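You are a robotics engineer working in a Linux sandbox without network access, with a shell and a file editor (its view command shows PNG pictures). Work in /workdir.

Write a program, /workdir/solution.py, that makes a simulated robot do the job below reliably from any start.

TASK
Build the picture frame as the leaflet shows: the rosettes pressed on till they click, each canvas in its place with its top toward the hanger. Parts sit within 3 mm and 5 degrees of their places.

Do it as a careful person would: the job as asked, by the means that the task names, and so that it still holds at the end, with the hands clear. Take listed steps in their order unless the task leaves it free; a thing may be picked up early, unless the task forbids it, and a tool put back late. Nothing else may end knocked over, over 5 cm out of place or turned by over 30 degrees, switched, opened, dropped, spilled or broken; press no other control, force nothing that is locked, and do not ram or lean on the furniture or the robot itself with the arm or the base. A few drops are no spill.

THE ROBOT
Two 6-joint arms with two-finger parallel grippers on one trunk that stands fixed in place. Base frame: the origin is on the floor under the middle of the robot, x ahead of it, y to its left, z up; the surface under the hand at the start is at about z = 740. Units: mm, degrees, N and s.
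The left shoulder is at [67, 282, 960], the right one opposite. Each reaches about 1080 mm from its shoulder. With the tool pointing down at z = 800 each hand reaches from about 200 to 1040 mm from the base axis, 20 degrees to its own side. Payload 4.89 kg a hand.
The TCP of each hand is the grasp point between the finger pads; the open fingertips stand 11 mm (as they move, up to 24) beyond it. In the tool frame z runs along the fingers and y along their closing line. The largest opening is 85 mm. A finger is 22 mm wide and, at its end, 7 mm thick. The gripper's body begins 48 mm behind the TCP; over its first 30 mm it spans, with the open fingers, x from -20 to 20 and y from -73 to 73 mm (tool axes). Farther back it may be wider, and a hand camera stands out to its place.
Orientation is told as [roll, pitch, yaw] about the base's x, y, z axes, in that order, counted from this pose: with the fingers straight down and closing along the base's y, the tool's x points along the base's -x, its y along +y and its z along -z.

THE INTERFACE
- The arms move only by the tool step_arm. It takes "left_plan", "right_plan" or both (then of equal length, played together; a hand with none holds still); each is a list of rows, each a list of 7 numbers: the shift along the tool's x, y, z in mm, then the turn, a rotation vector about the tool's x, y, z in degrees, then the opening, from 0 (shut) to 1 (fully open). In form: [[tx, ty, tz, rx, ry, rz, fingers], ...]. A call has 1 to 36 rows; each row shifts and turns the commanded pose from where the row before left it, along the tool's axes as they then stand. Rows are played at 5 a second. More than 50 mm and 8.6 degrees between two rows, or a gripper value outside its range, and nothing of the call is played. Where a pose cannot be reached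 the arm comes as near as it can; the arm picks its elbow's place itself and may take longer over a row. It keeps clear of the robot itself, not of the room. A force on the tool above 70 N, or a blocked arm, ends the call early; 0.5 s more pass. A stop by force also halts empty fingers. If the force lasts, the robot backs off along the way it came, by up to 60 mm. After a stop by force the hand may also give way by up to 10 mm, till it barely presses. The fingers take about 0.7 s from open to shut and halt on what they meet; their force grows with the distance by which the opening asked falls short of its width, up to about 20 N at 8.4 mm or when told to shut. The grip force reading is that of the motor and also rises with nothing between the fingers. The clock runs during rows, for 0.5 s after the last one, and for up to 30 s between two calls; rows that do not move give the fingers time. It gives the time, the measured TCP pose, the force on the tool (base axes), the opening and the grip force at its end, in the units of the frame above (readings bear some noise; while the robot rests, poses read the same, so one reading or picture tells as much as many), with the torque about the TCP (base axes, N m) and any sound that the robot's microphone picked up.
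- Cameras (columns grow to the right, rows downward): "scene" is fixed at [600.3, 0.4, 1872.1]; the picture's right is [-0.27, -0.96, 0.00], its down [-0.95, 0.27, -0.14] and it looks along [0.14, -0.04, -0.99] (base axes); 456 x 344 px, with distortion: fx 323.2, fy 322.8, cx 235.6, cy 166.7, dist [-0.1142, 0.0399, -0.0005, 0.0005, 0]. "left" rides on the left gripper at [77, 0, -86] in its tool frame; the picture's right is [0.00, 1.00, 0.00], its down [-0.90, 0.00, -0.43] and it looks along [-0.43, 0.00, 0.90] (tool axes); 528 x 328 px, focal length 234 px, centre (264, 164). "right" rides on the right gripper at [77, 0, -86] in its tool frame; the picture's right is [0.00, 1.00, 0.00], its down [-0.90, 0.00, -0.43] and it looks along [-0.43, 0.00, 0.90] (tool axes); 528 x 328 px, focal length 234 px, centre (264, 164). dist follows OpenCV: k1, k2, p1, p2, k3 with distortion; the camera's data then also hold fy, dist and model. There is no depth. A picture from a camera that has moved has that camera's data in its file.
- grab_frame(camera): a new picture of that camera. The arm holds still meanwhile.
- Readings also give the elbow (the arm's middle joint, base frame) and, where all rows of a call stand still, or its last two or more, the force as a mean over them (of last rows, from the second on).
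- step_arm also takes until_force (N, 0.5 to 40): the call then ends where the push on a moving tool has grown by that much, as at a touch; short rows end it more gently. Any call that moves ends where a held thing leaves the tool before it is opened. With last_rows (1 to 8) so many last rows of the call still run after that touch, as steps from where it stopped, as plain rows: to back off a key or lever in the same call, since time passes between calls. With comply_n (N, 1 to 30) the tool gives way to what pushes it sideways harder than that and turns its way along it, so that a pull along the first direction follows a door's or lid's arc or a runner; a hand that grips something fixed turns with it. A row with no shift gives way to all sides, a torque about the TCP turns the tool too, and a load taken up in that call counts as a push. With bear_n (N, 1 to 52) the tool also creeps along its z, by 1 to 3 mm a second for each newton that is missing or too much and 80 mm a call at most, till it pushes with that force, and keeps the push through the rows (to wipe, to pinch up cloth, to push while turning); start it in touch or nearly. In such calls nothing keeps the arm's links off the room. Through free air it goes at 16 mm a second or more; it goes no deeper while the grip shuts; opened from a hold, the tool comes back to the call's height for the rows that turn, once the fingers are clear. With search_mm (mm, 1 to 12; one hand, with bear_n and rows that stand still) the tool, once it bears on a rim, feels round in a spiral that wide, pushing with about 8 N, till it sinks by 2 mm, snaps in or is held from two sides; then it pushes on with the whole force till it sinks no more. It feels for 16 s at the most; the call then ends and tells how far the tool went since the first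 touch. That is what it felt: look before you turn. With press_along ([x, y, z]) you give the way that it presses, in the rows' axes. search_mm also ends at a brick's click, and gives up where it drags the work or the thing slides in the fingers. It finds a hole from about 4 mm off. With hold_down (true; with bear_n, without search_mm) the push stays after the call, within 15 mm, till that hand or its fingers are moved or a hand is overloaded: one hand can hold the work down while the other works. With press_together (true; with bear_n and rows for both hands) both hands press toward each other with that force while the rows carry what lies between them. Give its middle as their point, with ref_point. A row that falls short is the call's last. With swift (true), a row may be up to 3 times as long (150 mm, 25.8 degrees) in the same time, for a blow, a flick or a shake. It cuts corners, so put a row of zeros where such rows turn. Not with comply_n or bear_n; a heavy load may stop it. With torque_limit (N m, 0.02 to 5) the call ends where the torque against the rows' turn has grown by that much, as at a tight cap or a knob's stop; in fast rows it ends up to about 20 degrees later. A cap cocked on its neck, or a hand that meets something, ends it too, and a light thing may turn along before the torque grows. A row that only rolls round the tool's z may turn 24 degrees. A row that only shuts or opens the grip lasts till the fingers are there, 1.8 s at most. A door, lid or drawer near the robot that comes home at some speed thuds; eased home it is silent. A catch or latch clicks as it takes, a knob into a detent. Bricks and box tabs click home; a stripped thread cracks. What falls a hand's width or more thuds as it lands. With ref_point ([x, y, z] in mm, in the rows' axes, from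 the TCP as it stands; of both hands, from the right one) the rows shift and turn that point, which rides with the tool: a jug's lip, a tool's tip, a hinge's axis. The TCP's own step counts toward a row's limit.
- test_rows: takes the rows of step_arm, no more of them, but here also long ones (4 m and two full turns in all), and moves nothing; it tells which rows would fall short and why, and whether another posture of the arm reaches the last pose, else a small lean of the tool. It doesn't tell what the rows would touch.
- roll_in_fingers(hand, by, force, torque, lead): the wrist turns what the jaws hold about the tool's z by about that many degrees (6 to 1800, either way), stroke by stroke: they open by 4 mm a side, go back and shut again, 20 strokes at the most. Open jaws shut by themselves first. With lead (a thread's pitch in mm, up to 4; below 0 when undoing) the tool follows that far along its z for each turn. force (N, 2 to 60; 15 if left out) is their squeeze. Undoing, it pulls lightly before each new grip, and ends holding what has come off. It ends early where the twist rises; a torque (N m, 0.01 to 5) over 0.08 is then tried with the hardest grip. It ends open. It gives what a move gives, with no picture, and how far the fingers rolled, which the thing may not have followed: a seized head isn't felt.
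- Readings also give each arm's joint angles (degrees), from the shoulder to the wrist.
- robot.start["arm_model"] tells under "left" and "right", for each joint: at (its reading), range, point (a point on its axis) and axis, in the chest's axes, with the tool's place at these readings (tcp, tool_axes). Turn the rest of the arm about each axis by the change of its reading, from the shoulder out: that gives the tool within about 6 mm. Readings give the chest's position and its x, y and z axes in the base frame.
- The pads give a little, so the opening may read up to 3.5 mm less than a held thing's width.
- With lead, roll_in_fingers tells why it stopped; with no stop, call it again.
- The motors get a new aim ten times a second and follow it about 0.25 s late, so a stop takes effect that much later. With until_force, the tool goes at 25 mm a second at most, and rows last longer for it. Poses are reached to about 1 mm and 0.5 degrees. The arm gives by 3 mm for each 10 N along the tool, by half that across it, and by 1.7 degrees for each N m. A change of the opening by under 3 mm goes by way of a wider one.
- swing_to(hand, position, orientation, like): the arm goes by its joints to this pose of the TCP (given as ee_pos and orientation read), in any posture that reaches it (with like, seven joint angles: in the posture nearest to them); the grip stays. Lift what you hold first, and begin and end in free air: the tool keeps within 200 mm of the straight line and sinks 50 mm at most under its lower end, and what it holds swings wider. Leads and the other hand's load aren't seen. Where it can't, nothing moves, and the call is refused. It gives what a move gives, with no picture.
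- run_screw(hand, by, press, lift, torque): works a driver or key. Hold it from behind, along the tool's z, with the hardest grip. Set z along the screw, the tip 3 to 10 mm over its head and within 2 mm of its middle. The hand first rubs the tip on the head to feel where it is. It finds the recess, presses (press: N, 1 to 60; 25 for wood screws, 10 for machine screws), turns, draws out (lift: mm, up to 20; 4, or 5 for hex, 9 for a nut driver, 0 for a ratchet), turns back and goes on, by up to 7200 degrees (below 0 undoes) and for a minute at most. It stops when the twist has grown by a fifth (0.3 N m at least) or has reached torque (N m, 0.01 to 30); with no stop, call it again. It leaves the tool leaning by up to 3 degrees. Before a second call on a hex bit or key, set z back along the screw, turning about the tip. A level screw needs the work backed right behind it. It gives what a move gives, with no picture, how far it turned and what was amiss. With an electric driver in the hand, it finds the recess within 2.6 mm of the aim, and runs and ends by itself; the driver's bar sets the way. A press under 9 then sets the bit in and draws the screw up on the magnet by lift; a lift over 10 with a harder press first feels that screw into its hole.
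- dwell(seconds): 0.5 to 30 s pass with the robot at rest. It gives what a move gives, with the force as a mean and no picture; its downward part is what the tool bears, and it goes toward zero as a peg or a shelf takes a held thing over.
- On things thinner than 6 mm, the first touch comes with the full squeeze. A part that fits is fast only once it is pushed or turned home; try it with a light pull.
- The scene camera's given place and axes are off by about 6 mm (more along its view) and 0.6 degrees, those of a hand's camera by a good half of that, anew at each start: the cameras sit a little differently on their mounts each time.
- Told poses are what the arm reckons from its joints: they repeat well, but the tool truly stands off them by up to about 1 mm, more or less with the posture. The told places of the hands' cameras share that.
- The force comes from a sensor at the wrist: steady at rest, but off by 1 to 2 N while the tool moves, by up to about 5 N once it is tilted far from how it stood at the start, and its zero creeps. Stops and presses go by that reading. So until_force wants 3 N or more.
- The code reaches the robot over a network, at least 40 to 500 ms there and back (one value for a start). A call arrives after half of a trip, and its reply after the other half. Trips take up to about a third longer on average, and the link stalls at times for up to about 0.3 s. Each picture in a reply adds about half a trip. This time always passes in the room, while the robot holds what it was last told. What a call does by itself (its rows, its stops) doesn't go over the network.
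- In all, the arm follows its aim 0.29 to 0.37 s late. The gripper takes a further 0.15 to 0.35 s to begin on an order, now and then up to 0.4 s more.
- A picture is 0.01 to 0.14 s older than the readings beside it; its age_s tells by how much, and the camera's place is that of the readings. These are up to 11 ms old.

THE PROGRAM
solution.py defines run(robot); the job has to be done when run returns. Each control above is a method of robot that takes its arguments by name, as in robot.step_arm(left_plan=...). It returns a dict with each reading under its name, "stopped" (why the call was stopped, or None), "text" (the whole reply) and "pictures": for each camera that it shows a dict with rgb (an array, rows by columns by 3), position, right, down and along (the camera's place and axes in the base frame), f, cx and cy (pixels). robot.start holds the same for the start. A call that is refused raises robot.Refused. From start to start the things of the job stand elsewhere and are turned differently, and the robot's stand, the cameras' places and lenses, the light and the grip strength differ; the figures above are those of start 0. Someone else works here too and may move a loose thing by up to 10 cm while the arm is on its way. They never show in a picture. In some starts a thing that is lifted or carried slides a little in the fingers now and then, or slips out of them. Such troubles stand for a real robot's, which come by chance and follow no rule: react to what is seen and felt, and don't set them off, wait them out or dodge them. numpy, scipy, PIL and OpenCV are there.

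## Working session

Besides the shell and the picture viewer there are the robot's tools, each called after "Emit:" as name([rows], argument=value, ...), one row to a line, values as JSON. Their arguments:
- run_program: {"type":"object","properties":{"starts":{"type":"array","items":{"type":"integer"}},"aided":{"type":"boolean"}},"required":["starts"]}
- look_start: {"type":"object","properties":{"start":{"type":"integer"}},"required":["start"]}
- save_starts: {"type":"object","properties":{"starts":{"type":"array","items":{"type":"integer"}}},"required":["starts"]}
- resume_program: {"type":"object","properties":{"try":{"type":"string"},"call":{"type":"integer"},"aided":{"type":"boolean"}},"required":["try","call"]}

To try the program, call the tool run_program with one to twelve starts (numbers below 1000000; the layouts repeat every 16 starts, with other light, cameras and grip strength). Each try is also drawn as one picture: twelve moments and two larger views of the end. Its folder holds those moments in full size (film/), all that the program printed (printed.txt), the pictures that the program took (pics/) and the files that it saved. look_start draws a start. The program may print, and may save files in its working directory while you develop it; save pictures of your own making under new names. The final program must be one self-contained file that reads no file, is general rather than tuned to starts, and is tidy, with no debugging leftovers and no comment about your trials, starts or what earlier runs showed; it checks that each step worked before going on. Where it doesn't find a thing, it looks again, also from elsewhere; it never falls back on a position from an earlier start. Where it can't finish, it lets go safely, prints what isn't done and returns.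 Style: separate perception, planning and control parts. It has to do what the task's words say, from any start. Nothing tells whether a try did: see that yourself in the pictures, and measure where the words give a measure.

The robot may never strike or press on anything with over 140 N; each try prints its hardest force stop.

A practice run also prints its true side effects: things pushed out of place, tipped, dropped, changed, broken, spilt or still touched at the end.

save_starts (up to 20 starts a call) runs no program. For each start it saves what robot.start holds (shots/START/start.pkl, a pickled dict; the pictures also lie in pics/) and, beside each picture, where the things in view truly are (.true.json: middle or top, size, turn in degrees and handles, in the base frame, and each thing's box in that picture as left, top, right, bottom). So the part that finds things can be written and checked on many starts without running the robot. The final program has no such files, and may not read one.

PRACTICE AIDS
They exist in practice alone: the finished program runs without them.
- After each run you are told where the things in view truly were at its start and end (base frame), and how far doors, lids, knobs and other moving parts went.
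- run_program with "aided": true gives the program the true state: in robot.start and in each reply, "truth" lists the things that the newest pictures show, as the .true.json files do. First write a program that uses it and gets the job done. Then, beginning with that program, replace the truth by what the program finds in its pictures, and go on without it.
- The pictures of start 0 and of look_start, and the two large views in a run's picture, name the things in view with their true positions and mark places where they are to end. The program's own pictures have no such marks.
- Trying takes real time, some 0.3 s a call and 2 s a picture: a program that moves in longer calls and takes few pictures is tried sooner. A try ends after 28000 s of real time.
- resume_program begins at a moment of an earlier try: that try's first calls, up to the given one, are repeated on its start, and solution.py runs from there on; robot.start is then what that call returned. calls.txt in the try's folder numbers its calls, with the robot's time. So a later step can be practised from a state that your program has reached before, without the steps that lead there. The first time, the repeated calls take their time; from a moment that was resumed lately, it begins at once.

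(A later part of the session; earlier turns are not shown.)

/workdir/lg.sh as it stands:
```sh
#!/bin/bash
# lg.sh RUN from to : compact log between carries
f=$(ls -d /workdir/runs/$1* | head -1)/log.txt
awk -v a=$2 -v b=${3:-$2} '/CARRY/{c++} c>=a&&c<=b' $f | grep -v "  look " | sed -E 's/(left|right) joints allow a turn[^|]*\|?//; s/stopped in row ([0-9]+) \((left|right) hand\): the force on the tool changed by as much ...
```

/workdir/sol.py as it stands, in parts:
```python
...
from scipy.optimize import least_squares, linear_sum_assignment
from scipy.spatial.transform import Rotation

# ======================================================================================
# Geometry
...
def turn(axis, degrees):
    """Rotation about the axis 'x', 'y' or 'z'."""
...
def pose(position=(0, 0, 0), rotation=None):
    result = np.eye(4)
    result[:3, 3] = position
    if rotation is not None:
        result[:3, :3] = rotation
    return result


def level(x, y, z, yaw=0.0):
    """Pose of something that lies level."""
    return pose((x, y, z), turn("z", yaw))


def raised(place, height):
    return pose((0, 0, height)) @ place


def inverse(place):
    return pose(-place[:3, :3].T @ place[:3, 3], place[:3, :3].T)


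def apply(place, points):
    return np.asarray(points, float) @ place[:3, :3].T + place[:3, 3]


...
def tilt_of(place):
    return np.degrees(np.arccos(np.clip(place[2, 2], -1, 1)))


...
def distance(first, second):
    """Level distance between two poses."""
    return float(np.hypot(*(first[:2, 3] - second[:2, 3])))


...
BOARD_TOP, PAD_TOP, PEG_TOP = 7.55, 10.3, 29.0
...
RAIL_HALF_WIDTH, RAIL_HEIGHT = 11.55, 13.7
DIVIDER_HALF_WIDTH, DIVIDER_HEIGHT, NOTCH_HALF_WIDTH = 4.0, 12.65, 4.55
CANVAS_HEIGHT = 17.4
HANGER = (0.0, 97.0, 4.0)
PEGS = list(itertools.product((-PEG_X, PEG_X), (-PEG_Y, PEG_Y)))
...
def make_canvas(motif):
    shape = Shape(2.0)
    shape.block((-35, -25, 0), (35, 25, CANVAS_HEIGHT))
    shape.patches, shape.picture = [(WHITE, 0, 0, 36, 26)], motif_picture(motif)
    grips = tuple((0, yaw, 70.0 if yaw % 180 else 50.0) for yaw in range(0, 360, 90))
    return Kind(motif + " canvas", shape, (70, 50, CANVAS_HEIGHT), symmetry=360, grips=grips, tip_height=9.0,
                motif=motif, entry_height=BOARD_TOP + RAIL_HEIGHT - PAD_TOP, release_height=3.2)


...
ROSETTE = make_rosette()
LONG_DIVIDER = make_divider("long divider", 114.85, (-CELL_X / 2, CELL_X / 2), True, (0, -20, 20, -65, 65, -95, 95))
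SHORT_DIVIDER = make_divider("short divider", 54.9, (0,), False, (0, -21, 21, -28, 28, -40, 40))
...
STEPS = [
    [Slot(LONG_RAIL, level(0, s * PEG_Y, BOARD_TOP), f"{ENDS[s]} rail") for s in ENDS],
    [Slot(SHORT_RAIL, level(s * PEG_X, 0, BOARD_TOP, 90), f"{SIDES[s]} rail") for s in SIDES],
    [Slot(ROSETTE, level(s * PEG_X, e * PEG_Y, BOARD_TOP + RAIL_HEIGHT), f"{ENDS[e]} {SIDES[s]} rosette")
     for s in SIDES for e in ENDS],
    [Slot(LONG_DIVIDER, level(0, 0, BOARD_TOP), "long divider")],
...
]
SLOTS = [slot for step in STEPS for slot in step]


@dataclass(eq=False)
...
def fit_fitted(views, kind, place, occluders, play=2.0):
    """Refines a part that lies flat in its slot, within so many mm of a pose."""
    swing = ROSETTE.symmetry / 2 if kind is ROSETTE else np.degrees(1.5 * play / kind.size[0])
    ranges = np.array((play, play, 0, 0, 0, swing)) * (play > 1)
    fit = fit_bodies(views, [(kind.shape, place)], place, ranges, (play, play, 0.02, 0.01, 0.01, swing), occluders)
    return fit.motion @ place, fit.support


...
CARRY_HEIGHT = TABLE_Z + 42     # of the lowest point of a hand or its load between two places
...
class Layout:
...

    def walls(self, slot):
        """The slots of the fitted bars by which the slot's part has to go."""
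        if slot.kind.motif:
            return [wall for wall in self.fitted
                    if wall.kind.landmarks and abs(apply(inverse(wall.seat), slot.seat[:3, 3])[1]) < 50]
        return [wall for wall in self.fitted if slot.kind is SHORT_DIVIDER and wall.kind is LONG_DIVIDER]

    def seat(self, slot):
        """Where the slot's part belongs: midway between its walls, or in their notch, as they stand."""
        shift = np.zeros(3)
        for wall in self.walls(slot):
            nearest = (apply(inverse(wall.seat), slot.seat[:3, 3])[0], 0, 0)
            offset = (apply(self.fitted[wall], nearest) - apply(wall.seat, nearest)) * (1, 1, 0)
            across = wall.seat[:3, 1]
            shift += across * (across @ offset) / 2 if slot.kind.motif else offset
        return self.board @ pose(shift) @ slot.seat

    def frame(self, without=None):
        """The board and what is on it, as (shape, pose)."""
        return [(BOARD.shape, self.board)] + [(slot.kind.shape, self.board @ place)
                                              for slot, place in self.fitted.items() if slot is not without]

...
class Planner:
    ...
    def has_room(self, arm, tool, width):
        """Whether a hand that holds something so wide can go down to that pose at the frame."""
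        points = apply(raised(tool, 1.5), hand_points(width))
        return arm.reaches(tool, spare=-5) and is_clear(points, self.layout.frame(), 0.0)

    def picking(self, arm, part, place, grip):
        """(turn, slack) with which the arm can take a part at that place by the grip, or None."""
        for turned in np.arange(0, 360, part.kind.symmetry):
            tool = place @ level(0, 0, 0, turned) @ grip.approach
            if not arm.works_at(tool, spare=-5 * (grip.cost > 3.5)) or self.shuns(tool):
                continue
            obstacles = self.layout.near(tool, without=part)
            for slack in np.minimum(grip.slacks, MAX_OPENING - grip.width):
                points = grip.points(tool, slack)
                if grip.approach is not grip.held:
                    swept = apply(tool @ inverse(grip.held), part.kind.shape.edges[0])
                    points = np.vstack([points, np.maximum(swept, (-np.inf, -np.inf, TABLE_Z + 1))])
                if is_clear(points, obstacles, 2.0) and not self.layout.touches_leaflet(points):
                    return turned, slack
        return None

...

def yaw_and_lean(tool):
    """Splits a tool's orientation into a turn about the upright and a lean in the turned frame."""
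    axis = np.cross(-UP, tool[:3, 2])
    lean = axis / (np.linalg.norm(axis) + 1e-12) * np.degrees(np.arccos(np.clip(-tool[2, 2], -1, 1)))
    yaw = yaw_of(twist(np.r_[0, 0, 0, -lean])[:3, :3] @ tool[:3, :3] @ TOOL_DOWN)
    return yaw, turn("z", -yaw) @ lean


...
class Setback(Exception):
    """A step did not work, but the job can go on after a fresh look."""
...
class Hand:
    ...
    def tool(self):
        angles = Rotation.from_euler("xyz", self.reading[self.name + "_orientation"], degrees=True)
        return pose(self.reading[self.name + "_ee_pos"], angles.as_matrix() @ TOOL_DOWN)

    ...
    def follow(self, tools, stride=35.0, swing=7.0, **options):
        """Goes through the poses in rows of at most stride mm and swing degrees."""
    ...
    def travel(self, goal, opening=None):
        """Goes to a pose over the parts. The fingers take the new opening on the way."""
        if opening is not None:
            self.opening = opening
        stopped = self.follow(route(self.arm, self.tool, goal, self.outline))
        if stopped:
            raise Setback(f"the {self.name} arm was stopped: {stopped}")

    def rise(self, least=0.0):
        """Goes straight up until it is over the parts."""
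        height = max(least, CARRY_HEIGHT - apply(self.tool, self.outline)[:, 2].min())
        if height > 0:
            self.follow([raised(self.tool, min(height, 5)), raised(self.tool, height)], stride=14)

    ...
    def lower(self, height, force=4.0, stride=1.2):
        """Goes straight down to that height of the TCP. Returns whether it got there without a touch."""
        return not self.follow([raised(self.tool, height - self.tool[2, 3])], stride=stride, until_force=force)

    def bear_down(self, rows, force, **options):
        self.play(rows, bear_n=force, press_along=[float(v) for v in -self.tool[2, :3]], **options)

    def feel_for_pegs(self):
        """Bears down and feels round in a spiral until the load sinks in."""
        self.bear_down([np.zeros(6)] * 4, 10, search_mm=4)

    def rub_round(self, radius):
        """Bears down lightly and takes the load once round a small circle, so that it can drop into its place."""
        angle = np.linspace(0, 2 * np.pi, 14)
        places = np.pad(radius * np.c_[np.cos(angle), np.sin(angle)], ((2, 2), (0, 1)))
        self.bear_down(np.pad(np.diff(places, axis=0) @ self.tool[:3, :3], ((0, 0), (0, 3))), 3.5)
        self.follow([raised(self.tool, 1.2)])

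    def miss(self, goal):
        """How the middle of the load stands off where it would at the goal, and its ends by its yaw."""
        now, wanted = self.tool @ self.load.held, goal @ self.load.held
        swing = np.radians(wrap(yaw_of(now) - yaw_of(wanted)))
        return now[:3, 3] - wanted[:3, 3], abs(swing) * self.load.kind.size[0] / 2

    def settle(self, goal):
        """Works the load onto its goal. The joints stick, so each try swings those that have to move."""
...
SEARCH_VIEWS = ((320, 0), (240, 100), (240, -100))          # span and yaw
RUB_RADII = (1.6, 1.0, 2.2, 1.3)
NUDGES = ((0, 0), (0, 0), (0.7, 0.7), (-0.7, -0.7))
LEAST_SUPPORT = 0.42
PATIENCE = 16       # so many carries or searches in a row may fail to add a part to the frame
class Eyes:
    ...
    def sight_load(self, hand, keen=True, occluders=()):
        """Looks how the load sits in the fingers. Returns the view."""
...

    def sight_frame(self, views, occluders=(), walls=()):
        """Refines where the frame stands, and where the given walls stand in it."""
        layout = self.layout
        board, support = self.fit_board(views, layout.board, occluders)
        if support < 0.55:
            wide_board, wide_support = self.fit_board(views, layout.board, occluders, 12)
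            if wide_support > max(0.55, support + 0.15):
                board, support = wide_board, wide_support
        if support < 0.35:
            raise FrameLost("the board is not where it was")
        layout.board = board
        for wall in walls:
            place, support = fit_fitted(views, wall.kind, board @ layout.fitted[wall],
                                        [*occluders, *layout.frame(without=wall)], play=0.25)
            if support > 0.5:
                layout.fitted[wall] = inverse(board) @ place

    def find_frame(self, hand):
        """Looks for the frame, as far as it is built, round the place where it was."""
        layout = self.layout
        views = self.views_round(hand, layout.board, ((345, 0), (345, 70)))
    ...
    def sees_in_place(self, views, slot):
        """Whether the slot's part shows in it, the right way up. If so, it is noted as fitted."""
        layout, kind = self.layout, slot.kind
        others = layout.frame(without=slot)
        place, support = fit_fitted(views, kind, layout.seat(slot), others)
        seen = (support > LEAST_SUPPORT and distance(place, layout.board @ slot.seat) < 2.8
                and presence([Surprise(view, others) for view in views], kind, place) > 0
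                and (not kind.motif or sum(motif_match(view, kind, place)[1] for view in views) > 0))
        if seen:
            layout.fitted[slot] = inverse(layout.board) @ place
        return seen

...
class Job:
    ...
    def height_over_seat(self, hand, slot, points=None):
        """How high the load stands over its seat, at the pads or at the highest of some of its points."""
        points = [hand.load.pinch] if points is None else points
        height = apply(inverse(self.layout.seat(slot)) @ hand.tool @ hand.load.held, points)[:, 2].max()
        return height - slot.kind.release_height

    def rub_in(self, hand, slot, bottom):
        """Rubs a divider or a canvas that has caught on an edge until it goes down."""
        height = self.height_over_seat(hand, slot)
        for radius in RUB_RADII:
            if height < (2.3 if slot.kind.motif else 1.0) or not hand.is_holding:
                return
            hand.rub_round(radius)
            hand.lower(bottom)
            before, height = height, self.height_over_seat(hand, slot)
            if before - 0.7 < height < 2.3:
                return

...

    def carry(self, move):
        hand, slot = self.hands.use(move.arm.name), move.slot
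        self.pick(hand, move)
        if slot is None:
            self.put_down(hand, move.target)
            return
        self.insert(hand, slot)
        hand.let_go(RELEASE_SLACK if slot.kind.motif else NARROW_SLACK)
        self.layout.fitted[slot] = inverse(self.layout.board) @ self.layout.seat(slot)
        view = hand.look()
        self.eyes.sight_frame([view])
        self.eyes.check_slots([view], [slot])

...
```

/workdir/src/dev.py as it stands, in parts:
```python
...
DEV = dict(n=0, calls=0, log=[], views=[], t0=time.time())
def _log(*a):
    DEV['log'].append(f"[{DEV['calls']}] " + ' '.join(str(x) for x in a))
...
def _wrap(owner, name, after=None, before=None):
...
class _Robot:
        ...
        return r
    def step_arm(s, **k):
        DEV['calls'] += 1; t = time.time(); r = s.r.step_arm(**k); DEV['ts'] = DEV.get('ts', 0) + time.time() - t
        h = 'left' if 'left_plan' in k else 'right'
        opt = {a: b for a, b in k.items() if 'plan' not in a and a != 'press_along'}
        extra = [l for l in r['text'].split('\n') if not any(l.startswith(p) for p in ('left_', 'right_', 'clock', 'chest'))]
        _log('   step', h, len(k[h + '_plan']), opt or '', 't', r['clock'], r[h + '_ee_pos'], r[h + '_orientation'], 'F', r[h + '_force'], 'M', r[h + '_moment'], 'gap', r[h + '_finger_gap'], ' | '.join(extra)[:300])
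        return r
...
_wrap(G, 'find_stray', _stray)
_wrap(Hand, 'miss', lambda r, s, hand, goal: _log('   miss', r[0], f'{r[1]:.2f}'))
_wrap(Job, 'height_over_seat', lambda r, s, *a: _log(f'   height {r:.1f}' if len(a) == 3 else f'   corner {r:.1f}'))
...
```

```bash
cd /workdir; python3 sm.py 012 | grep -E "==|divider" | cut -c1-200; python3 sm.py 013 | grep -E "==|divider" | cut -c1-200 | head -40
```

```text
== /workdir/runs/012_start16 NO LOG
== 012_start17
11 long divider  r x-88 y180 l37 w8 * m0 sup 0.51/1.00/0.00 
12 long divider  r x0 y0 l0 w8 m0 sup 0.15/0.00/0.00 !long divider is not where it was!
13 long divider  r x0 y0 l0 w8 m0 sup 0.11/0.00/0.00 !long divider is not where it was!
14 long divider  r x0 y0 l0 w8 m0 sup 0.14/0.00/0.00 !long divider is not where it was!
15 long divider  r x0 y0 l0 w8 m1 sup 0.83/0.83/0.81 V1.00(-0.8,0.1,0.0,-0.1)
16 short divider r x-21 y0 l0 w8 m13 sup 0.89/0.81/0.83 c5.5 c5.6 c5.3 c5.4 c6.5 c6.6 c2.6 V1.00(0.4,-0.2,0.0,-0.1)
17 short divider r x-21 y0 l0 w8 m1 sup 0.79/1.00/0.72 c4.5 V1.00(0.6,0.7,0.0,-0.0)
== /workdir/runs/012_start18 NO LOG
== 012_start19
10 long divider  l x-62 y-2 l-15 side16 w8 * m0 sup 0.77/0.80/0.00 
11 long divider  l x0 y0 l0 w8 m3 sup 0.92/0.76/0.89 V1.00(0.4,-0.3,0.0,-0.2)
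12 short divider r x-21 y0 l0 w8 m3 sup 0.80/1.00/0.89 V1.00(0.5,0.1,0.0,0.0)
13 short divider r x-27 y0 l-7 w8 m11 sup 0.81/0.91/0.79 c12.9 c13.0 c12.9 c12.9 V1.00(0.7,0.1,0.0,0.1)
== 012_start20
10 long divider  l x-87 y180 l45 w8 * m0 sup 0.92/0.89/0.00 
11 long divider  r x0 y0 l0 w8 m2 sup 0.81/0.76/0.90 V0.98(0.0,0.4,0.0,0.1)
12 short divider r x-21 y0 l0 w8 m1 sup 0.71/1.00/0.82 V1.00(0.2,-0.1,0.0,0.1)
13 short divider r x-21 y0 l0 w8 m2 sup 0.96/1.00/0.90 V1.00(0.1,0.2,0.0,-0.1)
== 012_start21
10 long divider  r x13 y0 l37 w8 m1 sup 0.81/0.80/0.86 V0.83(-0.1,0.1,0.0,-0.1)
11 short divider r x0 y0 l0 side-10 w8 * m0 sup 0.74/0.90/0.00 
12 short divider r x-21 y0 l0 w8 m13 sup 1.00/1.00/0.86 c6.8 c6.9 c6.6 c6.6 c6.8 c6.8 c6.9 c6.9 c6.6 c6.6 V1.00(-0.2,0.2,0.0,0.1)
13 short divider r x-20 y-1 l-7 side10 w8 * m0 sup 0.73/0.88/0.00 
14 short divider r x-21 y0 l0 w8 m1 sup 0.89/0.98/0.89 V1.00(0.5,0.1,0.0,0.1)
== 012_start22
11 long divider  l x-57 y180 l45 w8 m3 sup 0.93/0.93/0.83 V1.00(0.6,0.4,0.0,-0.1)
12 short divider r x-21 y0 l0 w8 m3 sup 1.00/1.00/0.87 V1.00(0.5,0.1,0.0,-0.1)
13 short divider r x-20 y0 l-7 w8 m2 sup 1.00/1.00/0.89 c6.1 c6.1 V1.00(-0.9,0.3,0.0,-0.1)
== /workdir/runs/012_start23 NO LOG
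== 012_start24
 9 long divider  r x-60 y4 l-22 side-21 w8 * m0 sup 0.59/0.78/0.00 
10 long divider  r x0 y0 l0 w8 m2 sup 0.91/0.91/0.86 V0.98(-0.5,-0.1,0.0,-0.0)
11 short divider r x-21 y0 l0 w8 m4 sup 1.00/0.99/0.84 V1.00(0.5,0.1,0.0,0.1)
12 short divider r x-21 y0 l0 w8 m2 sup 0.80/0.99/0.82 V1.00(-0.0,0.1,0.0,-0.1)
== /workdir/runs/012_start25 NO LOG
== /workdir/runs/012_start26 NO LOG
== 012_start31
14 long divider  r x-59 y0 l-30 w8 m0 sup 0.35/0.00/0.00 !right arm was stopped: stopped in ro!
15 long divider  r x-59 y0 l-30 w8 m4 sup 0.81/0.79/0.63 c2.4 V1.00(-0.1,0.1,0.0,0.1)
16 short divider r x-21 y0 l0 w8 m4 sup 1.00/1.00/0.80 V1.00(0.0,0.2,0.0,0.2)
17 short divider r x20 y0 l7 w8 m1 sup 1.00/0.95/0.81 c3.4 V0.98(-0.5,-0.5,0.0,0.0)
== 013_start16
 9 long divider  l x-60 y-4 l-22 side21 w8 * m0 sup 0.89/0.87/0.00 
10 long divider  r x-1 y0 l7 w8 m0 sup 0.00/0.00/0.00 !long divider is not where it was!
11 long divider  r x-1 y0 l7 w8 m4 sup 0.82/0.85/0.76 h-0.1 h-0.0 V0.69(0.9,0.5,0.0,-0.2)
12 short divider r x-21 y0 l0 w8 m2 sup 0.90/1.00/0.83 h2.5 rub h-0.5 h-0.4 V1.00(0.0,0.0,0.0,-0.0)
13 short divider r x-28 y0 l0 w8 m1 sup 0.98/1.00/0.87 h0.1 V1.00(0.1,0.0,0.0,0.0)
== 013_start18
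 9 long divider  l x1 y-1 l-7 side16 w8 * m0 sup 0.89/0.95/0.00 
10 long divider  l x0 y0 l0 w8 m7 sup 0.93/0.93/0.91 h3.3 rub h0.2 h0.3 V0.98(0.1,-0.1,0.0,-0.0)
11 short divider l x-21 y0 l0 w8 m10 sup 0.96/0.93/0.70 h5.9 rub h5.3 rub h5.2 rub h5.3 rub h5.2 h5.3 h3.0 rub h3.1 rub h3.0 rub h3.1 rub h3.0 h10.8 rub h7.1 rub h5.0 rub h5.0 rub h5.0 h5.1 h10.9 rub 
12 short divider l x21 y0 l0 w8 m5 sup 1.00/0.93/0.55 h2.7 rub h2.7 rub h2.7 rub h2.7 rub h2.7 h2.4 rub h2.2 c2.4 V1.00(0.4,-0.3,0.0,-0.0)
13 short divider r x-21 y0 l0 w8 m0 sup 0.29/0.00/0.00 !right arm was stopped: stopped in ro!
14 short divider r x-21 y0 l0 w8 m3 sup 0.60/1.00/0.67 h10.3 rub h2.1 rub h2.1 c2.1 V1.00(0.9,-0.0,0.0,-0.0)
== 013_start19
 9 long divider  l x-62 y-2 l-15 side16 w8 * m0 sup 0.79/0.60/0.00 
10 long divider  l x0 y0 l0 w8 m2 sup 0.92/0.81/0.93 h0.2 h0.3 V0.89(0.4,-0.1,0.0,0.1)
11 short divider r x-21 y0 l0 w8 m1 sup 0.80/0.99/0.89 h-0.9 V1.00(0.4,-0.1,0.0,-0.1)
12 short divider r x-27 y0 l-7 w8 m4 sup 0.89/0.98/0.76 h12.0 rub h1.0 rub h-1.2 V1.00(0.2,0.0,0.0,-0.3)
== 013_start23
10 long divider  r x-60 y3 l-22 side-16 w8 * m0 sup 0.66/0.64/0.00 
11 long divider  r x0 y0 l0 w8 m0 sup 0.92/0.83/0.95 !long divider sits badly in the finge!
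12 long divider  r x0 y180 l0 w8 m3 sup 0.80/0.87/0.92 h-0.3 h-0.2 V0.90(0.3,-0.1,0.0,-0.0)
13 short divider r x-21 y0 l0 w8 m2 sup 1.00/0.99/0.82 h-0.2 h-0.1 V1.00(0.4,-0.1,0.0,-0.1)
14 short divider r x-20 y0 l-7 w8 m1 sup 0.95/0.95/0.88 h-0.6 h-0.5 V1.00(-0.5,-0.1,0.0,-0.0)
== 013_start24
 9 long divider  r x-62 y3 l-14 side-20 w8 * m0 sup 0.76/0.94/0.00 
10 long divider  r x0 y0 l0 w8 m1 sup 0.95/0.98/0.75 h0.6 V1.00(1.1,-0.0,0.0,-0.2)
11 short divider r x-21 y0 l0 w8 m2 sup 1.00/1.00/0.81 h3.4 rub h0.3 V0.98(-0.4,0.5,0.0,-0.1)
12 short divider r x-21 y0 l0 w8 m4 sup 0.80/1.00/0.80 h3.1 rub h0.1 V0.97(0.1,0.3,0.0,0.1)
== 013_start31
15 long divider  r x-59 y0 l-30 w8 m3 sup 0.66/0.76/0.80 h4.0 rub h0.9 h1.0 V1.00(1.6,-0.1,0.0,0.0)
16 short divider r x-21 y0 l0 w8 m12 sup 1.00/0.84/0.81 h14.4 rub h7.0 rub h7.1 rub h7.0 rub h6.9 h17.0 rub h17.0 rub h16.8 rub h16.6 rub h16.5 h16.8 rub h16.5 rub h16.5 rub h11.4 rub h10.6 h16.2 rub 
17 short divider l x21 y0 l0 w8 m0 sup 0.68/0.00/0.00 !left arm was stopped: stopped in row!
18 short divider l x21 y0 l0 w8 m0 sup 0.57/0.00/0.00 !left arm was stopped: stopped in row!
19 short divider l x21 y0 l0 w8 m4 sup 1.00/0.94/0.77 h11.2 rub h7.4 rub h6.9 rub h6.6 rub h6.6 h6.7 h12.7 rub h7.2 rub h6.7 rub h6.9 rub h6.8 h7.0 !short divider sits badly in the fing!
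20 short divider l x21 y180 l0 w8 m7 sup 1.00/0.78/0.79 h12.5 rub h7.1 rub h7.0 rub h6.8 rub h6.8 h13.3 rub h7.9 rub h7.4 rub h7.5 rub h7.2 !short divider sits badly in the fing!
21 short divider r x-21 y180 l0 w8 m9 sup 1.00/0.90/0.62 h12.7 rub h10.3 rub h10.0 rub h10.1 rub h10.0 h10.1 h13.0 rub h10.9 rub h10.7 rub h10.7 rub h10.8 h12.9 rub h10.2 rub h9.0 rub h6.8 rub h6.8 h6
22 short divider r x21 y0 l0 w8 m6 sup 1.00/0.96/0.73 h2.4 rub h-0.8 h-0.7 V1.00(0.1,-0.6,-0.0,-0.0)
23 short divider r x20 y0 l7 w8 m5 sup 1.00/0.97/0.86 h0.5 V1.00(-0.8,-0.2,0.0,-0.1)
```

```bash
cd /workdir; W=190 ./lg.sh 012_start21 12 | head -90; W=190 ./lg.sh 012_start17 16 | grep -E "uf|corner|miss|held"
```

```text
[211] CARRY short divider [ 920. -220.] right x-21 yaw0 lean0 side0 w8 slack 14.0 -> right short divider cost 0.18 real 688s
[212] 1 t 400.5 [899.0,-220.1,812.9] [0.0,0.2,0.1] F [-0.1,0.3,-0.4] M [-0.02,-0.01,-0.01] gap 22.5 
[213] lying short divider [70] sup 1.00 moved [-0.07 -0.61 0. 0. 0. -0.3 ] at [ 919.93 -220.61 740. ] -0.3
[214] 2 t 401.8 [899.0,-220.3,796.9] [0.2,-0.2,-0.3] F [-0.3,0.2,-0.3] M [-0.04,-0.01,0.02] gap 22.5 
[215] 6 {uf8} t 403.8 [898.6,-220.3,768.4] [0.1,-0.1,-0.3] F [-0.6,-0.2,-0.7] M [0.01,-0.06,0.02] gap 22.5 
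[216] lying short divider [71] sup 1.00 moved [ 0.1 -0.22 0. 0. 0. -0. ] at [ 920.02 -220.83 740. ] -0.3
[217] 1 t 405.5 [898.7,-220.4,768.4] [0.1,0.2,-0.3] F [-0.1,-0.1,-0.6] M [0.0,-0.01,0.02] gap 8.0 
[218] 4 t 407.0 [899.0,-220.4,810.6] [0.1,0.2,-0.3] F [-0.1,0.0,-1.0] M [0.0,0.0,0.0] gap 8.0 
[219] 6 t 409.0 [812.9,-68.8,809.5] [0.2,0.0,1.9] F [0.6,-0.3,-0.8] M [0.07,0.12,-0.01] gap 8.0 
[220] try 0 1.00 [-0.06 -0.06 0. 0.1 0.01 -0.03]
[220] try 1 1.00 [-0.25 -0.06 0.26 0.1 0.18 -0.03]
[220] held short divider [72] sup 1.00 moved [-0.06 -0.06 0. 0.1 0.01 -0.03] at [834.24 -68.01 781.12] 1.9
[220] board board [72] sup 0.88 moved [-0.64 -0.18 -0.41 0.02 0. -0.04] at [833.07 -28.41 739.78] -88.2
[220] wall long divider [72] sup 0.97 moved [-0.05 -0.03 0. 0. 0. -0.03] at [833.15 -28.25 747.33] -88.3
[221] 4 {uf8} t 411.1 [813.3,-69.8,793.1] [0.1,0.1,1.8] F [-0.5,-0.2,-0.1] M [0.03,-0.06,0.01] gap 8.0 
[221] miss [ 0.27 -1.06 0.2 ] 0.04
[222] 3 t 412.4 [812.9,-69.0,792.8] [0.1,0.0,1.8] F [0.1,0.2,-0.4] M [-0.02,0.03,0.01] gap 8.0 
[222] miss [-0.08 -0.26 -0.06] 0.04
[223] 17 {uf4.0} t 415.6 [813.5,-68.7,782.5] [0.1,0.0,1.8] F [-0.3,0.4,0.7] M [-0.07,-0.05,0.01] gap 8.0 TOUCH@13
[223] corner 6.8
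[224] try 0 1.00 [0.03 0.01 0.01 0.01 0.01 0.06]
[224] held short divider [73] sup 1.00 moved [0.03 0.01 0.01 0.01 0.01 0.06] at [834.89 -68.05 754.13] 1.8
[224] corner 6.9
[225] 3 t 417.1 [813.2,-69.1,810.5] [0.1,0.0,1.8] F [0.0,-0.4,-0.8] M [0.06,0.04,0.01] gap 8.0 
[226] try 0 1.00 [-0.06 0.05 -0. 0.11 0.01 0.01]
[226] try 1 1.00 [-0.11 0.05 0.05 0.11 0.05 0.01]
[226] held short divider [74] sup 1.00 moved [-0.06 0.05 -0. 0.11 0.01 0.01] at [834.51 -68.39 782.12] 1.9
[226] board board [74] sup 0.89 moved [ 0.51 0.03 0.16 -0. -0.04 -0. ] at [833.12 -28.92 739.94] -88.2
[226] wall long divider [74] sup 0.96 moved [-0.02 0.01 0. 0. 0. -0.01] at [833.2 -28.74 747.49] -88.3
[227] 4 {uf8} t 419.3 [813.3,-69.0,792.4] [-0.4,0.0,1.8] F [-0.3,-0.1,-0.7] M [0.02,-0.04,0.01] gap 8.0 
[227] miss [ 0.24 0.04 -0.64] 0.03
[228] 16 {uf4.0} t 422.4 [813.5,-68.9,782.4] [-0.4,-0.1,1.8] F [0.0,0.1,-0.1] M [-0.01,-0.01,0.01] gap 8.0 TOUCH@13
[228] corner 6.6
[229] try 0 1.00 [ 0.05 -0.02 0.01 0. 0.01 0.01]
[229] held short divider [75] sup 1.00 moved [ 0.05 -0.02 0.01 0. 0.01 0.01] at [834.93 -68.45 754.07] 1.9
[229] corner 6.6
[230] 3 t 423.9 [813.3,-68.9,810.2] [-0.4,-0.1,1.8] F [-0.1,-0.1,-0.7] M [0.02,0.0,0.01] gap 8.0 
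[231] try 0 1.00 [-0.04 0.03 -0.01 0.08 0.01 -0.01]
[231] try 1 1.00 [-0.08 0.04 0.04 0.09 0.04 -0.01]
[231] held short divider [76] sup 1.00 moved [-0.04 0.03 -0.01 0.08 0.01 -0.01] at [834.69 -68.42 781.86] 1.9
[231] board board [76] sup 0.86 moved [-0.41 0.09 -0.09 0.01 -0.01 -0.01] at [833.2 -28.51 739.85] -88.2
[231] wall long divider [76] sup 0.97 moved [0. 0.08 0. 0. 0. 0.03] at [833.36 -28.32 747.41] -88.3
[232] 4 {uf8} t 426.0 [812.8,-68.2,793.4] [-0.4,0.0,1.8] F [-0.2,0.0,-0.8] M [0.02,-0.03,0.02] gap 8.0 
[232] miss [-0.39 -0.26 0.44] 0.04
[233] 3 t 427.4 [813.6,-67.5,792.8] [-0.4,-0.1,1.8] F [0.3,0.1,-0.9] M [0.0,0.05,0.03] gap 8.0 
[233] miss [ 0.46 0.45 -0.12] 0.04
[234] 3 t 428.7 [813.2,-67.9,792.9] [-0.4,-0.1,1.8] F [0.2,0.5,-0.4] M [-0.07,0.05,0.02] gap 8.0 
[234] miss [ 0.06 0.05 -0.02] 0.04
[235] 17 {uf4.0} t 431.9 [813.2,-67.6,782.5] [-0.4,-0.1,1.8] F [-0.4,0.2,0.2] M [0.01,-0.07,0.03] gap 8.0 TOUCH@13
[235] corner 6.8
[236] try 0 1.00 [ 0.03 -0. 0.02 0.01 0. 0. ]
[236] held short divider [77] sup 1.00 moved [ 0.03 -0. 0.02 0.01 0. 0. ] at [834.62 -67.11 754.18] 1.9
[236] corner 6.8
[237] 3 t 433.4 [813.2,-67.8,810.3] [-0.4,-0.1,1.8] F [-0.4,-0.5,-0.8] M [0.1,-0.03,0.0] gap 8.0 
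[238] try 0 1.00 [-0.06 0.01 0.01 0.01 -0. 0.01]
[238] try 1 1.00 [-0.18 0.01 0.18 0. 0.09 0.01]
[238] held short divider [78] sup 1.00 moved [-0.06 0.01 0.01 0.01 -0. 0.01] at [834.57 -67.3 781.99] 1.9
[238] board board [78] sup 0.86 moved [ 0.22 -0.02 -0.08 -0. 0. 0.01] at [833.19 -28.73 739.77] -88.2
[238] wall long divider [78] sup 0.96 moved [-0.01 0.05 0. 0. 0. 0.02] at [833.4 -28.53 747.33] -88.3
[239] 4 {uf8} t 435.5 [813.1,-69.0,792.1] [-0.4,0.0,1.8] F [-0.3,0.0,-0.5] M [0.03,-0.02,0.0] gap 8.0 
[239] miss [-0.22 0.56 -0.75] 0.04
[240] 3 t 436.8 [813.4,-70.2,792.9] [-0.4,-0.1,1.8] F [0.0,0.0,-0.7] M [0.02,0.02,0.0] gap 8.0 
[240] miss [ 0.13 -0.64 0.09] 0.04
[241] 3 t 438.2 [813.4,-69.1,792.8] [-0.4,-0.1,1.8] F [-0.7,0.1,-0.4] M [0.0,-0.08,0.02] gap 8.0 
[241] miss [ 0.13 0.46 -0.01] 0.04
[242] 17 {uf4.0} t 441.3 [813.4,-69.2,782.5] [-0.4,-0.1,1.8] F [-0.4,-0.1,0.6] M [0.03,-0.06,0.01] gap 8.0 TOUCH@13
[242] corner 6.9
[243] try 0 1.00 [ 0.04 -0.01 0.01 -0.02 0.01 -0.01]
[243] held short divider [79] sup 1.00 moved [ 0.04 -0.01 0.01 -0.02 0.01 -0.01] at [834.81 -68.71 754.21] 1.9
[243] corner 6.9
[244] 3 t 442.8 [813.3,-69.1,809.9] [-0.4,-0.1,1.8] F [-0.3,-0.1,-0.9] M [0.03,-0.04,0.0] gap 8.0 
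[245] try 0 1.00 [-0.05 0.03 0. 0.06 0. 0. ]
[245] try 1 1.00 [-0.06 0.03 0.01 0.06 0.02 0. ]
[245] held short divider [80] sup 1.00 moved [-0.05 0.03 0. 0.06 0. 0. ] at [834.65 -68.6 781.6 ] 1.9
[245] board board [80] sup 0.90 moved [-0.24 -0.1 0.06 -0.01 -0. -0.01] at [833.08 -28.49 739.83] -88.2
[245] wall long divider [80] sup 0.96 moved [-0. 0.04 0. 0. 0. 0.02] at [833.33 -28.29 747.39] -88.3
[246] 4 {uf8} t 444.9 [814.2,-69.2,793.0] [-0.4,0.0,1.8] F [-0.4,0.3,-0.6] M [-0.04,-0.04,0.0] gap 8.0 
[246] miss [ 0.16 -0.58 0.11] 0.04
[247] 3 t 446.2 [814.2,-69.3,792.9] [-0.4,-0.1,1.8] F [-0.2,-0.1,-1.1] M [0.01,-0.01,0.02] gap 8.0 
[247] miss [ 0.21 -0.68 0.04] 0.04
[248] 3 t 447.6 [814.1,-68.6,792.9] [-0.4,-0.1,1.8] F [-0.3,0.4,-0.3] M [-0.07,-0.04,0.03] gap 8.0 
[248] miss [0.11 0.02 0.04] 0.04
[249] 17 {uf4.0} t 450.7 [814.1,-68.6,782.3] [-0.4,-0.1,1.8] F [0.1,-0.1,0.8] M [0.05,-0.01,0.03] gap 8.0 TOUCH@13
[249] corner 6.6
[250] try 0 1.00 [ 0.03 -0.02 0.01 -0.01 0.01 -0. ]
[250] held short divider [81] sup 1.00 moved [ 0.03 -0.02 0.01 -0.01 0.01 -0. ] at [835.5 -68.1 754.02] 1.9
[250] corner 6.6
[251] 3 t 452.3 [813.9,-68.7,810.6] [-0.4,-0.1,1.8] F [-0.5,0.0,-0.9] M [0.03,-0.06,0.0] gap 8.0 
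[252] try 0 1.00 [-0.03 0.02 -0. 0.03 0. -0.01]
[252] try 1 1.00 [-0.02 0.02 -0.03 0.03 0.01 -0.01]
[250] 6 {uf8} t 542.3 [818.6,-319.1,768.4] [0.1,0.2,8.0] F [0.6,0.2,0.2] M [-0.03,0.09,0.0] gap 22.0 
[255] held short divider [81] sup 0.89 moved [ 0.01 -0.15 0.13 0.06 -0.08 -0.22] at [844.75 -30.63 780.56] -1.2
[256] 3 {uf8} t 551.1 [823.1,-30.1,795.5] [-0.1,-0.1,-0.9] F [0.6,0.2,0.2] M [-0.04,0.08,-0.01] gap 8.0 
[256] miss [ 0.44 -0.74 1. ] 0.21
[257] miss [ 0.29 0.76 -0.43] 0.21
[258] miss [-0.36 0.16 0.2 ] 0.21
[259] 17 {uf4.0} t 557.7 [823.4,-29.3,782.8] [-0.1,-0.1,-0.9] F [0.6,0.4,1.0] M [-0.04,0.05,0.01] gap 8.0 TOUCH@14
[259] corner 5.5
[260] held short divider [82] sup 0.81 moved [ 0.08 -0.05 0.15 -0.02 -0.13 -0.03] at [845.25 -29.87 754.63] -1.2
[260] corner 5.6
[262] held short divider [83] sup 1.00 moved [-0.05 0.06 0.15 0.04 -0.11 0.02] at [844.28 -30.32 782.06] -1.1
[263] 4 {uf8} t 562.3 [823.3,-29.1,794.9] [-0.1,0.0,-0.4] F [-0.1,0.4,0.3] M [-0.05,-0.02,0.0] gap 8.0 
[263] miss [0.64 0.52 0.42] 0.24
[264] miss [ 0.04 0.42 -0.28] 0.24
[265] miss [-0.36 -0.18 -0.18] 0.24
[266] 17 {uf4.0} t 569.1 [822.9,-29.8,782.7] [-0.1,-0.3,-0.4] F [0.0,0.4,0.2] M [-0.05,-0.02,0.0] gap 8.0 TOUCH@15
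[266] corner 5.3
[267] held short divider [84] sup 1.00 moved [ 0.05 -0.03 0.15 -0.01 -0.13 -0.01] at [844.86 -30.18 754.91] -0.7
[267] corner 5.4
[269] held short divider [85] sup 1.00 moved [-0.1 0.05 0.08 0.03 -0.04 0.01] at [843.91 -29.83 781.71] -0.7
[270] 4 {uf8} t 573.6 [823.2,-28.7,794.0] [0.3,0.1,-0.9] F [0.2,0.4,0.6] M [-0.06,0.02,0.01] gap 8.0 
[270] miss [0.44 0.19 0.73] 0.17
[271] miss [0.24 0.19 0.33] 0.17
[272] 17 {uf4.0} t 578.0 [823.0,-28.8,782.7] [0.3,0.1,-0.9] F [0.5,-0.1,1.2] M [-0.01,0.09,0.01] gap 8.0 TOUCH@11
[272] corner 6.5
[273] held short divider [86] sup 1.00 moved [ 0.05 -0.04 0.08 -0.02 -0.05 0. ] at [844.71 -29.18 754.91] -1.2
[273] corner 6.6
[275] held short divider [87] sup 1.00 moved [-0.11 0.02 0.03 -0.03 0.02 0.01] at [844.19 -28.97 782.63] -1.2
[276] 4 {uf8} t 582.5 [823.0,-30.3,794.8] [-0.1,0.4,-0.9] F [0.6,-0.1,0.3] M [-0.01,0.07,0.0] gap 8.0 
[276] miss [ 0.22 -0.39 0.48] 0.16
[277] miss [ 0.32 -0.49 -0.02] 0.16
[278] miss [-0.38 0.31 -0.22] 0.16
[279] miss [ 0.22 -0.59 -0.02] 0.16
[280] miss [-0.28 0.41 0.08] 0.16
[281] 17 {uf4.0} t 592.0 [823.1,-29.2,779.7] [-0.1,0.3,-0.9] F [0.4,0.0,1.0] M [-0.02,0.01,0.0] gap 8.0 TOUCH@14
[281] corner 2.6
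[283] held short divider [88] sup 1.00 moved [ 0.14 -0.01 0.04 -0. -0.01 -0.01] at [844.99 -30.36 749.04] -1.2
[283] corner -0.3
[283] corner 0.0
```

```bash
cd /workdir; W=190 ./lg.sh 012_start21 12 | tail -22; cat runs/012_start21/printed.txt | tail -40; ls runs/012_start21
```

```text
[249] corner 6.6
[250] try 0 1.00 [ 0.03 -0.02 0.01 -0.01 0.01 -0. ]
[250] held short divider [81] sup 1.00 moved [ 0.03 -0.02 0.01 -0.01 0.01 -0. ] at [835.5 -68.1 754.02] 1.9
[250] corner 6.6
[251] 3 t 452.3 [813.9,-68.7,810.6] [-0.4,-0.1,1.8] F [-0.5,0.0,-0.9] M [0.03,-0.06,0.0] gap 8.0 
[252] try 0 1.00 [-0.03 0.02 -0. 0.03 0. -0.01]
[252] try 1 1.00 [-0.02 0.02 -0.03 0.03 0.01 -0.01]
[252] held short divider [82] sup 1.00 moved [-0.03 0.02 -0. 0.03 0. -0.01] at [835.25 -68.19 782.31] 1.9
[252] board board [82] sup 0.88 moved [ 0.29 0. 0.09 0.01 0. -0.01] at [833.09 -28.78 739.92] -88.2
[252] wall long divider [82] sup 0.98 moved [-0.02 0.05 0. 0. 0. 0.03] at [833.38 -28.57 747.49] -88.3
[253] 4 {uf8} t 454.4 [812.7,-69.1,792.5] [0.1,0.1,1.8] F [-0.4,-0.1,-0.2] M [0.03,-0.04,0.0] gap 8.0 
[253] miss [ 0.14 0.09 -0.52] 0.05
[254] 17 {uf4.0} t 458.6 [812.9,-69.2,776.3] [0.0,0.2,1.9] F [-0.4,-0.2,3.3] M [0.01,0.13,0.0] gap 8.0 
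[254] corner 0.5
[255] try 0 1.00 [-0.09 -0.01 0.03 -0. -0.02 0.01]
[255] held short divider [83] sup 1.00 moved [-0.09 -0.01 0.03 -0. -0.02 0.01] at [834.02 -68.47 747.94] 1.9
[255] corner 0.6
[255] corner 0.7
[256] 1 t 460.3 [812.7,-68.9,774.0] [0.0,0.2,1.8] F [-0.5,0.0,-0.5] M [-0.01,-0.05,0.0] gap 14.7 
[257] 3 t 461.6 [812.5,-69.0,805.8] [0.0,0.2,1.8] F [0.0,-0.1,-0.5] M [0.01,0.01,-0.01] gap 14.7 
[258] board board [84] sup 0.87 moved [-0.12 -0.02 -0.19 -0. 0.01 0. ] at [833.06 -28.66 739.73] -88.2
[258] fitted short divider [84] sup 1.00 moved [-0.19 0.18 0. -0. 0. 0.08] at [834.37 -68.11 747.25] 1.9
the short rail is not where it was
calls 403 views 129 real 1124s (steps 761 pics 139 cpu 60)
calls.txt
dev.pkl
film
film.png
log.txt
pics
printed.txt
solution.py
```

```bash
cd /workdir; python3 - <<'P'
import re
def sub(f, a, b):
    s=open(f).read(); assert s.count(a)==1, (f, a, s.count(a)); open(f,'w').write(s.replace(a,b))

sub('src/a_geometry.py', "from scipy.spatial.transform import Rotation\n", "from scipy.spatial.transform import Rotation\nfrom scipy.special import ndtr\n")

# ---- planning
sub('src/d_planning.py', '''    def walls(self, slot):
        """The slots of the fitted bars by which the slot's part has to go."""
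        if slot.kind.motif:
            return [wall for wall in self.fitted
                    if wall.kind.landmarks and abs(apply(inverse(wall.seat), slot.seat[:3, 3])[1]) < 50]
        return [wall for wall in self.fitted if slot.kind is SHORT_DIVIDER and wall.kind is LONG_DIVIDER]

    def seat(self, slot):
        """Where the slot's part belongs: midway between its walls, or in their notch, as they stand."""
        shift = np.zeros(3)
        for wall in self.walls(slot):
            nearest = (apply(inverse(wall.seat), slot.seat[:3, 3])[0], 0, 0)
            offset = (apply(self.fitted[wall], nearest) - apply(wall.seat, nearest)) * (1, 1, 0)
            across = wall.seat[:3, 1]
            shift += across * (across @ offset) / 2 if slot.kind.motif else offset
        return self.board @ pose(shift) @ slot.seat
''', '''    def seat(self, slot):
        """Where the slot's part belongs. A short divider goes by the notch of the long one, as that stands."""
        shift = np.zeros(3)
        if slot.kind is SHORT_DIVIDER and SPINE in self.fitted:
            notch = slot.seat[:3, 3] * (1, 0, 0)
            shift = (apply(self.fitted[SPINE], notch) - notch) * (1, 1, 0)
        return self.board @ pose(shift) @ slot.seat
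''')
sub('src/b_kit.py', '''SLOTS = [slot for step in STEPS for slot in step]
''', '''SLOTS = [slot for step in STEPS for slot in step]
SPINE = next(slot for slot in SLOTS if slot.kind is LONG_DIVIDER)
''')
sub('src/d_planning.py', '''def yaw_and_lean(tool):''', '''class Aim:
    """Where round its seen place a seat may truly lie, given the tries that have missed it."""
    OFFSETS = np.linspace(-2.5, 2.5, 51)

    def __init__(self, play):
        self.play = play
        self.belief = np.outer(*((1 + (self.OFFSETS / spread) ** 2 / 4) ** -2.5 for spread in (0.5, 0.35)))

    def _chances(self, offset, blur):
        """For each true offset of the seat, the chance that a try at the given offset goes in."""
        return ndtr((self.OFFSETS - offset + self.play) / blur) - ndtr((self.OFFSETS - offset - self.play) / blur)

    def missed(self, along, across):
        self.belief *= 1 - 0.9 * np.outer(self._chances(along, 0.2), self._chances(across, 0.2))

    @property
    def best(self):
        """The most promising offset from the seat, as a pose."""
        chances = self._chances(self.OFFSETS[:, None], 0.3)
        chance = chances @ self.belief @ chances.T
        return level(*self.OFFSETS[list(np.unravel_index(chance.argmax(), chance.shape))], 0)


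def dipping_path(seat, corner):
    """Poses of a canvas that dip one of its corners into the cell, push the walls aside with it, and level it."""
    low = pose((35 * corner[0], 25 * corner[1], 0))
    dipped = low @ pose(rotation=turn("y", 6 * corner[0]) @ turn("x", -8.5 * corner[1])) @ inverse(low)
    stations = ((-2.0, 30, dipped), (-2.0, 15, dipped), (-2.0, 6.5, dipped), (1.4, 6.5, dipped), (1.4, 6.5, pose()),
                (0.1, 6.5, pose()), (0.1, CANVAS_RELEASE, pose()))
    return [seat @ pose((*np.multiply(corner, push), height)) @ tilt for push, height, tilt in stations]


def yaw_and_lean(tool):''')
sub('src/d_planning.py', '''    def picking(self, arm, part, place, grip):''', '''    def dipping_paths(self, arm, slot, load):
        """The tool's ways to take a canvas into its cell. A corner between dividers is the best to go first."""
        corners = sorted(itertools.product((-1, 1), repeat=2), key=lambda corner: slot.seat[:2, 3] @ corner)
        paths = ([place @ inverse(load.held) for place in dipping_path(self.layout.seat(slot), corner)]
                 for corner in [*corners, (0, 0)])
        return [path for path in paths if all(self.has_room(arm, tool, load.width) for tool in path)]

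    def picking(self, arm, part, place, grip):''')

sub('src/b_kit.py', "CANVAS_HEIGHT = 17.4\n", "CANVAS_HEIGHT, CANVAS_RELEASE = 17.4, 3.2\n")
sub('src/b_kit.py', '''                motif=motif, entry_height=BOARD_TOP + RAIL_HEIGHT - PAD_TOP, release_height=3.2)''',
 '''                motif=motif, release_height=CANVAS_RELEASE)''')

# ---- control
sub('src/e_control.py', '''    def rub_round(self, radius):
        """Bears down lightly and takes the load once round a small circle, so that it can drop into its place."""
        angle = np.linspace(0, 2 * np.pi, 14)
        places = np.pad(radius * np.c_[np.cos(angle), np.sin(angle)], ((2, 2), (0, 1)))
        self.bear_down(np.pad(np.diff(places, axis=0) @ self.tool[:3, :3], ((0, 0), (0, 3))), 3.5)
        self.follow([raised(self.tool, 1.2)])
''', '''    def slide_across(self, shift):
        """Bears down lightly and slides a bar across its length, so that it can drop into a groove."""
        rows = [np.r_[share * shift * self.load.held[:3, 1], 0, 0, 0] for share in (0, 0.2, 0.2, 0.2, 0.2, 0.2, 0)]
        self.bear_down(rows, 3.5)
        self.follow([raised(self.tool, 1.2)])
''')

# ---- job
s=open('src/f_job.py').read()
a=s.index('    def rub_in('); b=s.index('    def carry(self, move):')
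s=s[:a]+'''    def is_seated(self, hand, slot):
        """Whether the load has gone all the way down, at the pads and at its ends."""
        if self.height_over_seat(hand, slot) > 8:
            return False
        self.eyes.sight_load(hand, False, self.layout.frame())
        return (self.height_over_seat(hand, slot) < 2.3
                and self.height_over_seat(hand, slot, slot.kind.shape.corners[::2]) < 4.5)

    def slide_in(self, hand, slot, bottom):
        """Slides a divider that has caught on the edge of a pad into the groove beside it."""
        offset = (inverse(self.layout.board @ slot.seat) @ hand.tool @ hand.load.held)[1, 3]
        for shift in (-1.4, 2.6):
            if hand.is_holding and 1.0 < self.height_over_seat(hand, slot) < 4.8:
                hand.slide_across(shift if offset > 0 else -shift)
                hand.lower(bottom)

    def set_in(self, hand, slot, aim):
        """One try to take the load straight down to its seat. Returns whether it is in."""
        kind, seat = slot.kind, self.layout.seat(slot)
        goal = seat @ aim.best @ inverse(hand.load.held)
        if not self.planner.has_room(hand.arm, goal, hand.load.width):
            raise Setback(f"the {kind.name} sits badly in the fingers")
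        entry, bottom = raised(goal, kind.entry_height + 3.5), goal[2, 3] - 2.5
        hand.clicked = False
        if hand.follow([entry], stride=5, until_force=8):
            return False
        hand.settle(entry)
        hand.lower(bottom)
        aim.missed(*(inverse(seat) @ hand.tool @ hand.load.held)[:2, 3])
        if kind in (LONG_DIVIDER, SHORT_DIVIDER):
            self.slide_in(hand, slot, bottom)
        elif self.height_over_seat(hand, slot) > 3 and hand.is_holding and not hand.clicked:
            hand.feel_for_pegs()
        if kind is not ROSETTE:
            return self.is_seated(hand, slot)
        if not hand.clicked and hand.is_holding and self.height_over_seat(hand, slot) < 6:
            hand.lower(goal[2, 3] - 10, 25, stride=1)
        return hand.clicked

    def dip_in(self, hand, slot, attempt):
        """One try to take a canvas into its cell, corner first. Returns whether it is in."""
        paths = self.planner.dipping_paths(hand.arm, slot, hand.load)
        if not paths:
            raise Setback(f"the {slot.kind.name} sits badly in the fingers")
        path = paths[attempt % len(paths)]
        if not hand.follow(path[:2], stride=5, swing=3, until_force=8):
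            hand.follow(path[2:], stride=1.5, swing=2, until_force=10)
        return self.is_seated(hand, slot)

    def insert(self, hand, slot):
        """Takes the load to its slot and sets it in, with a fresh look after each miss."""
        kind, load, seat = slot.kind, hand.load, self.layout.seat(slot)
        hand.travel(raised(seat, CARRY_HEIGHT - seat[2, 3]) @ inverse(load.held))
        aim = Aim(0.5 if kind is SHORT_DIVIDER else 0.85)
        for attempt in range(10 if kind is SHORT_DIVIDER else 5):
            view = self.eyes.sight_load(hand)
            carried = [(kind.shape, view.tool @ load.held)]
            self.eyes.sight_frame([view], carried)
            if kind is SHORT_DIVIDER:
                self.eyes.sight_spine(view, carried)
            if self.dip_in(hand, slot, attempt) if kind.motif else self.set_in(hand, slot, aim):
                return
            hand.rise()
        raise Setback(f"the {slot.label} does not go in")

'''+s[b:]
open('src/f_job.py','w').write(s)
sub('src/f_job.py', '''RUB_RADII = (1.6, 1.0, 2.2, 1.3)
NUDGES = ((0, 0), (0, 0), (0.7, 0.7), (-0.7, -0.7))
''', '')
sub('src/f_job.py', '''    def sight_frame(self, views, occluders=(), walls=()):
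        """Refines where the frame stands, and where the given walls stand in it."""''', '''    def sight_frame(self, views, occluders=()):
        """Refines where the frame stands."""''')
sub('src/f_job.py', '''        layout.board = board
        for wall in walls:
            place, support = fit_fitted(views, wall.kind, board @ layout.fitted[wall],
                                        [*occluders, *layout.frame(without=wall)], play=0.25)
            if support > 0.5:
                layout.fitted[wall] = inverse(board) @ place
''', '''        layout.board = board

    def sight_spine(self, view, occluders):
        """Refines where the long divider stands in its groove."""
        layout = self.layout
        place, support = fit_fitted([view], LONG_DIVIDER, layout.board @ layout.fitted[SPINE],
                                    [*occluders, *layout.frame(without=SPINE)], play=0.25)
        if support > 0.5:
            layout.fitted[SPINE] = inverse(layout.board) @ place
''')
sub('src/f_job.py', "distance(place, layout.board @ slot.seat) < 2.8", "distance(place, layout.board @ slot.seat) < 3.6")

# dev cap
sub('src/dev.py', '''    def step_arm(s, **k):
''', '''    def step_arm(s, **k):
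        if DEV['calls'] > DEV.get('cap', 900): raise SystemError('call cap')
''')
sub('src/dev.py', "_wrap(Hand, 'miss',", "_wrap(Aim, 'missed', lambda r, s, aim, a, b: _log(f'   touch {a:.2f} {b:.2f} next', aim.best[:2, 3]))\n_wrap(Planner, 'dipping_paths', lambda r, s, *a: _log('   dip paths', len(r), [round(tilt_of(p[0] @ inverse(p[-1]))) for p in r]))\n_wrap(Hand, 'miss',")
P
sed -i "s/if \"'bear_n': 3.5\" in l: ev.append('rub')/if \"'bear_n': 3.5\" in l: ev.append('rub')\n            if \"'until_force': 10\" in l: ev.append('dipSTOP' if 'stopped' in l else 'dip')/" sm.py
./build.sh src/dev.py; python3 -c "
from sol import *
a=Aim(0.5)
for i in range(10):
    b=a.best[:2,3]; print(b.round(1), end=' '); a.missed(*b)
"; grep -h " wall long divider" runs/01[23]*/log.txt | awk '{for(i=1;i<=NF;i++) if($i=="sup") print $(i+1)}' | sort -n | awk '{a[NR]=$1} END{print NR, a[1],a[int(NR*.05)],a[int(NR*.25)],a[int(NR*.5)]}'; for r in 012_start17 012_start19 012_start20 012_start21 012_start22 012_start24 012_start31 013_start16 013_start19 013_start23 013_start24; do grep -h " wall long divider" runs/$r/log.txt | awk '{for(i=1;i<=NF;i++) if($i=="sup") print $(i+1)}' | sort -n | head -3 | tr '\n' ' '; echo $r; done
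```

```text
[0. 0.] [0. 0.] [0.7 0. ] [-0.7  0. ] [0.  0.6] [ 0.  -0.7] [-1.  0.] [1. 0.] [0.  0.8] [-0.4 -0.7] 261 0.00 0.00 0.47 0.93
0.97 0.97 0.98 012_start17
0.80 0.84 0.89 012_start19
0.00 0.88 0.89 012_start20
0.96 0.96 0.96 012_start21
0.92 0.94 0.94 012_start22
0.66 0.68 0.68 012_start24
0.00 0.96 0.97 012_start31
0.78 0.97 0.98 013_start16
0.90 0.97 0.98 013_start19
0.00 0.94 0.97 013_start23
0.96 0.97 0.99 013_start24
```

```bash
cd /workdir; cp -r src bak/src_014
```

```text
(no output)
```

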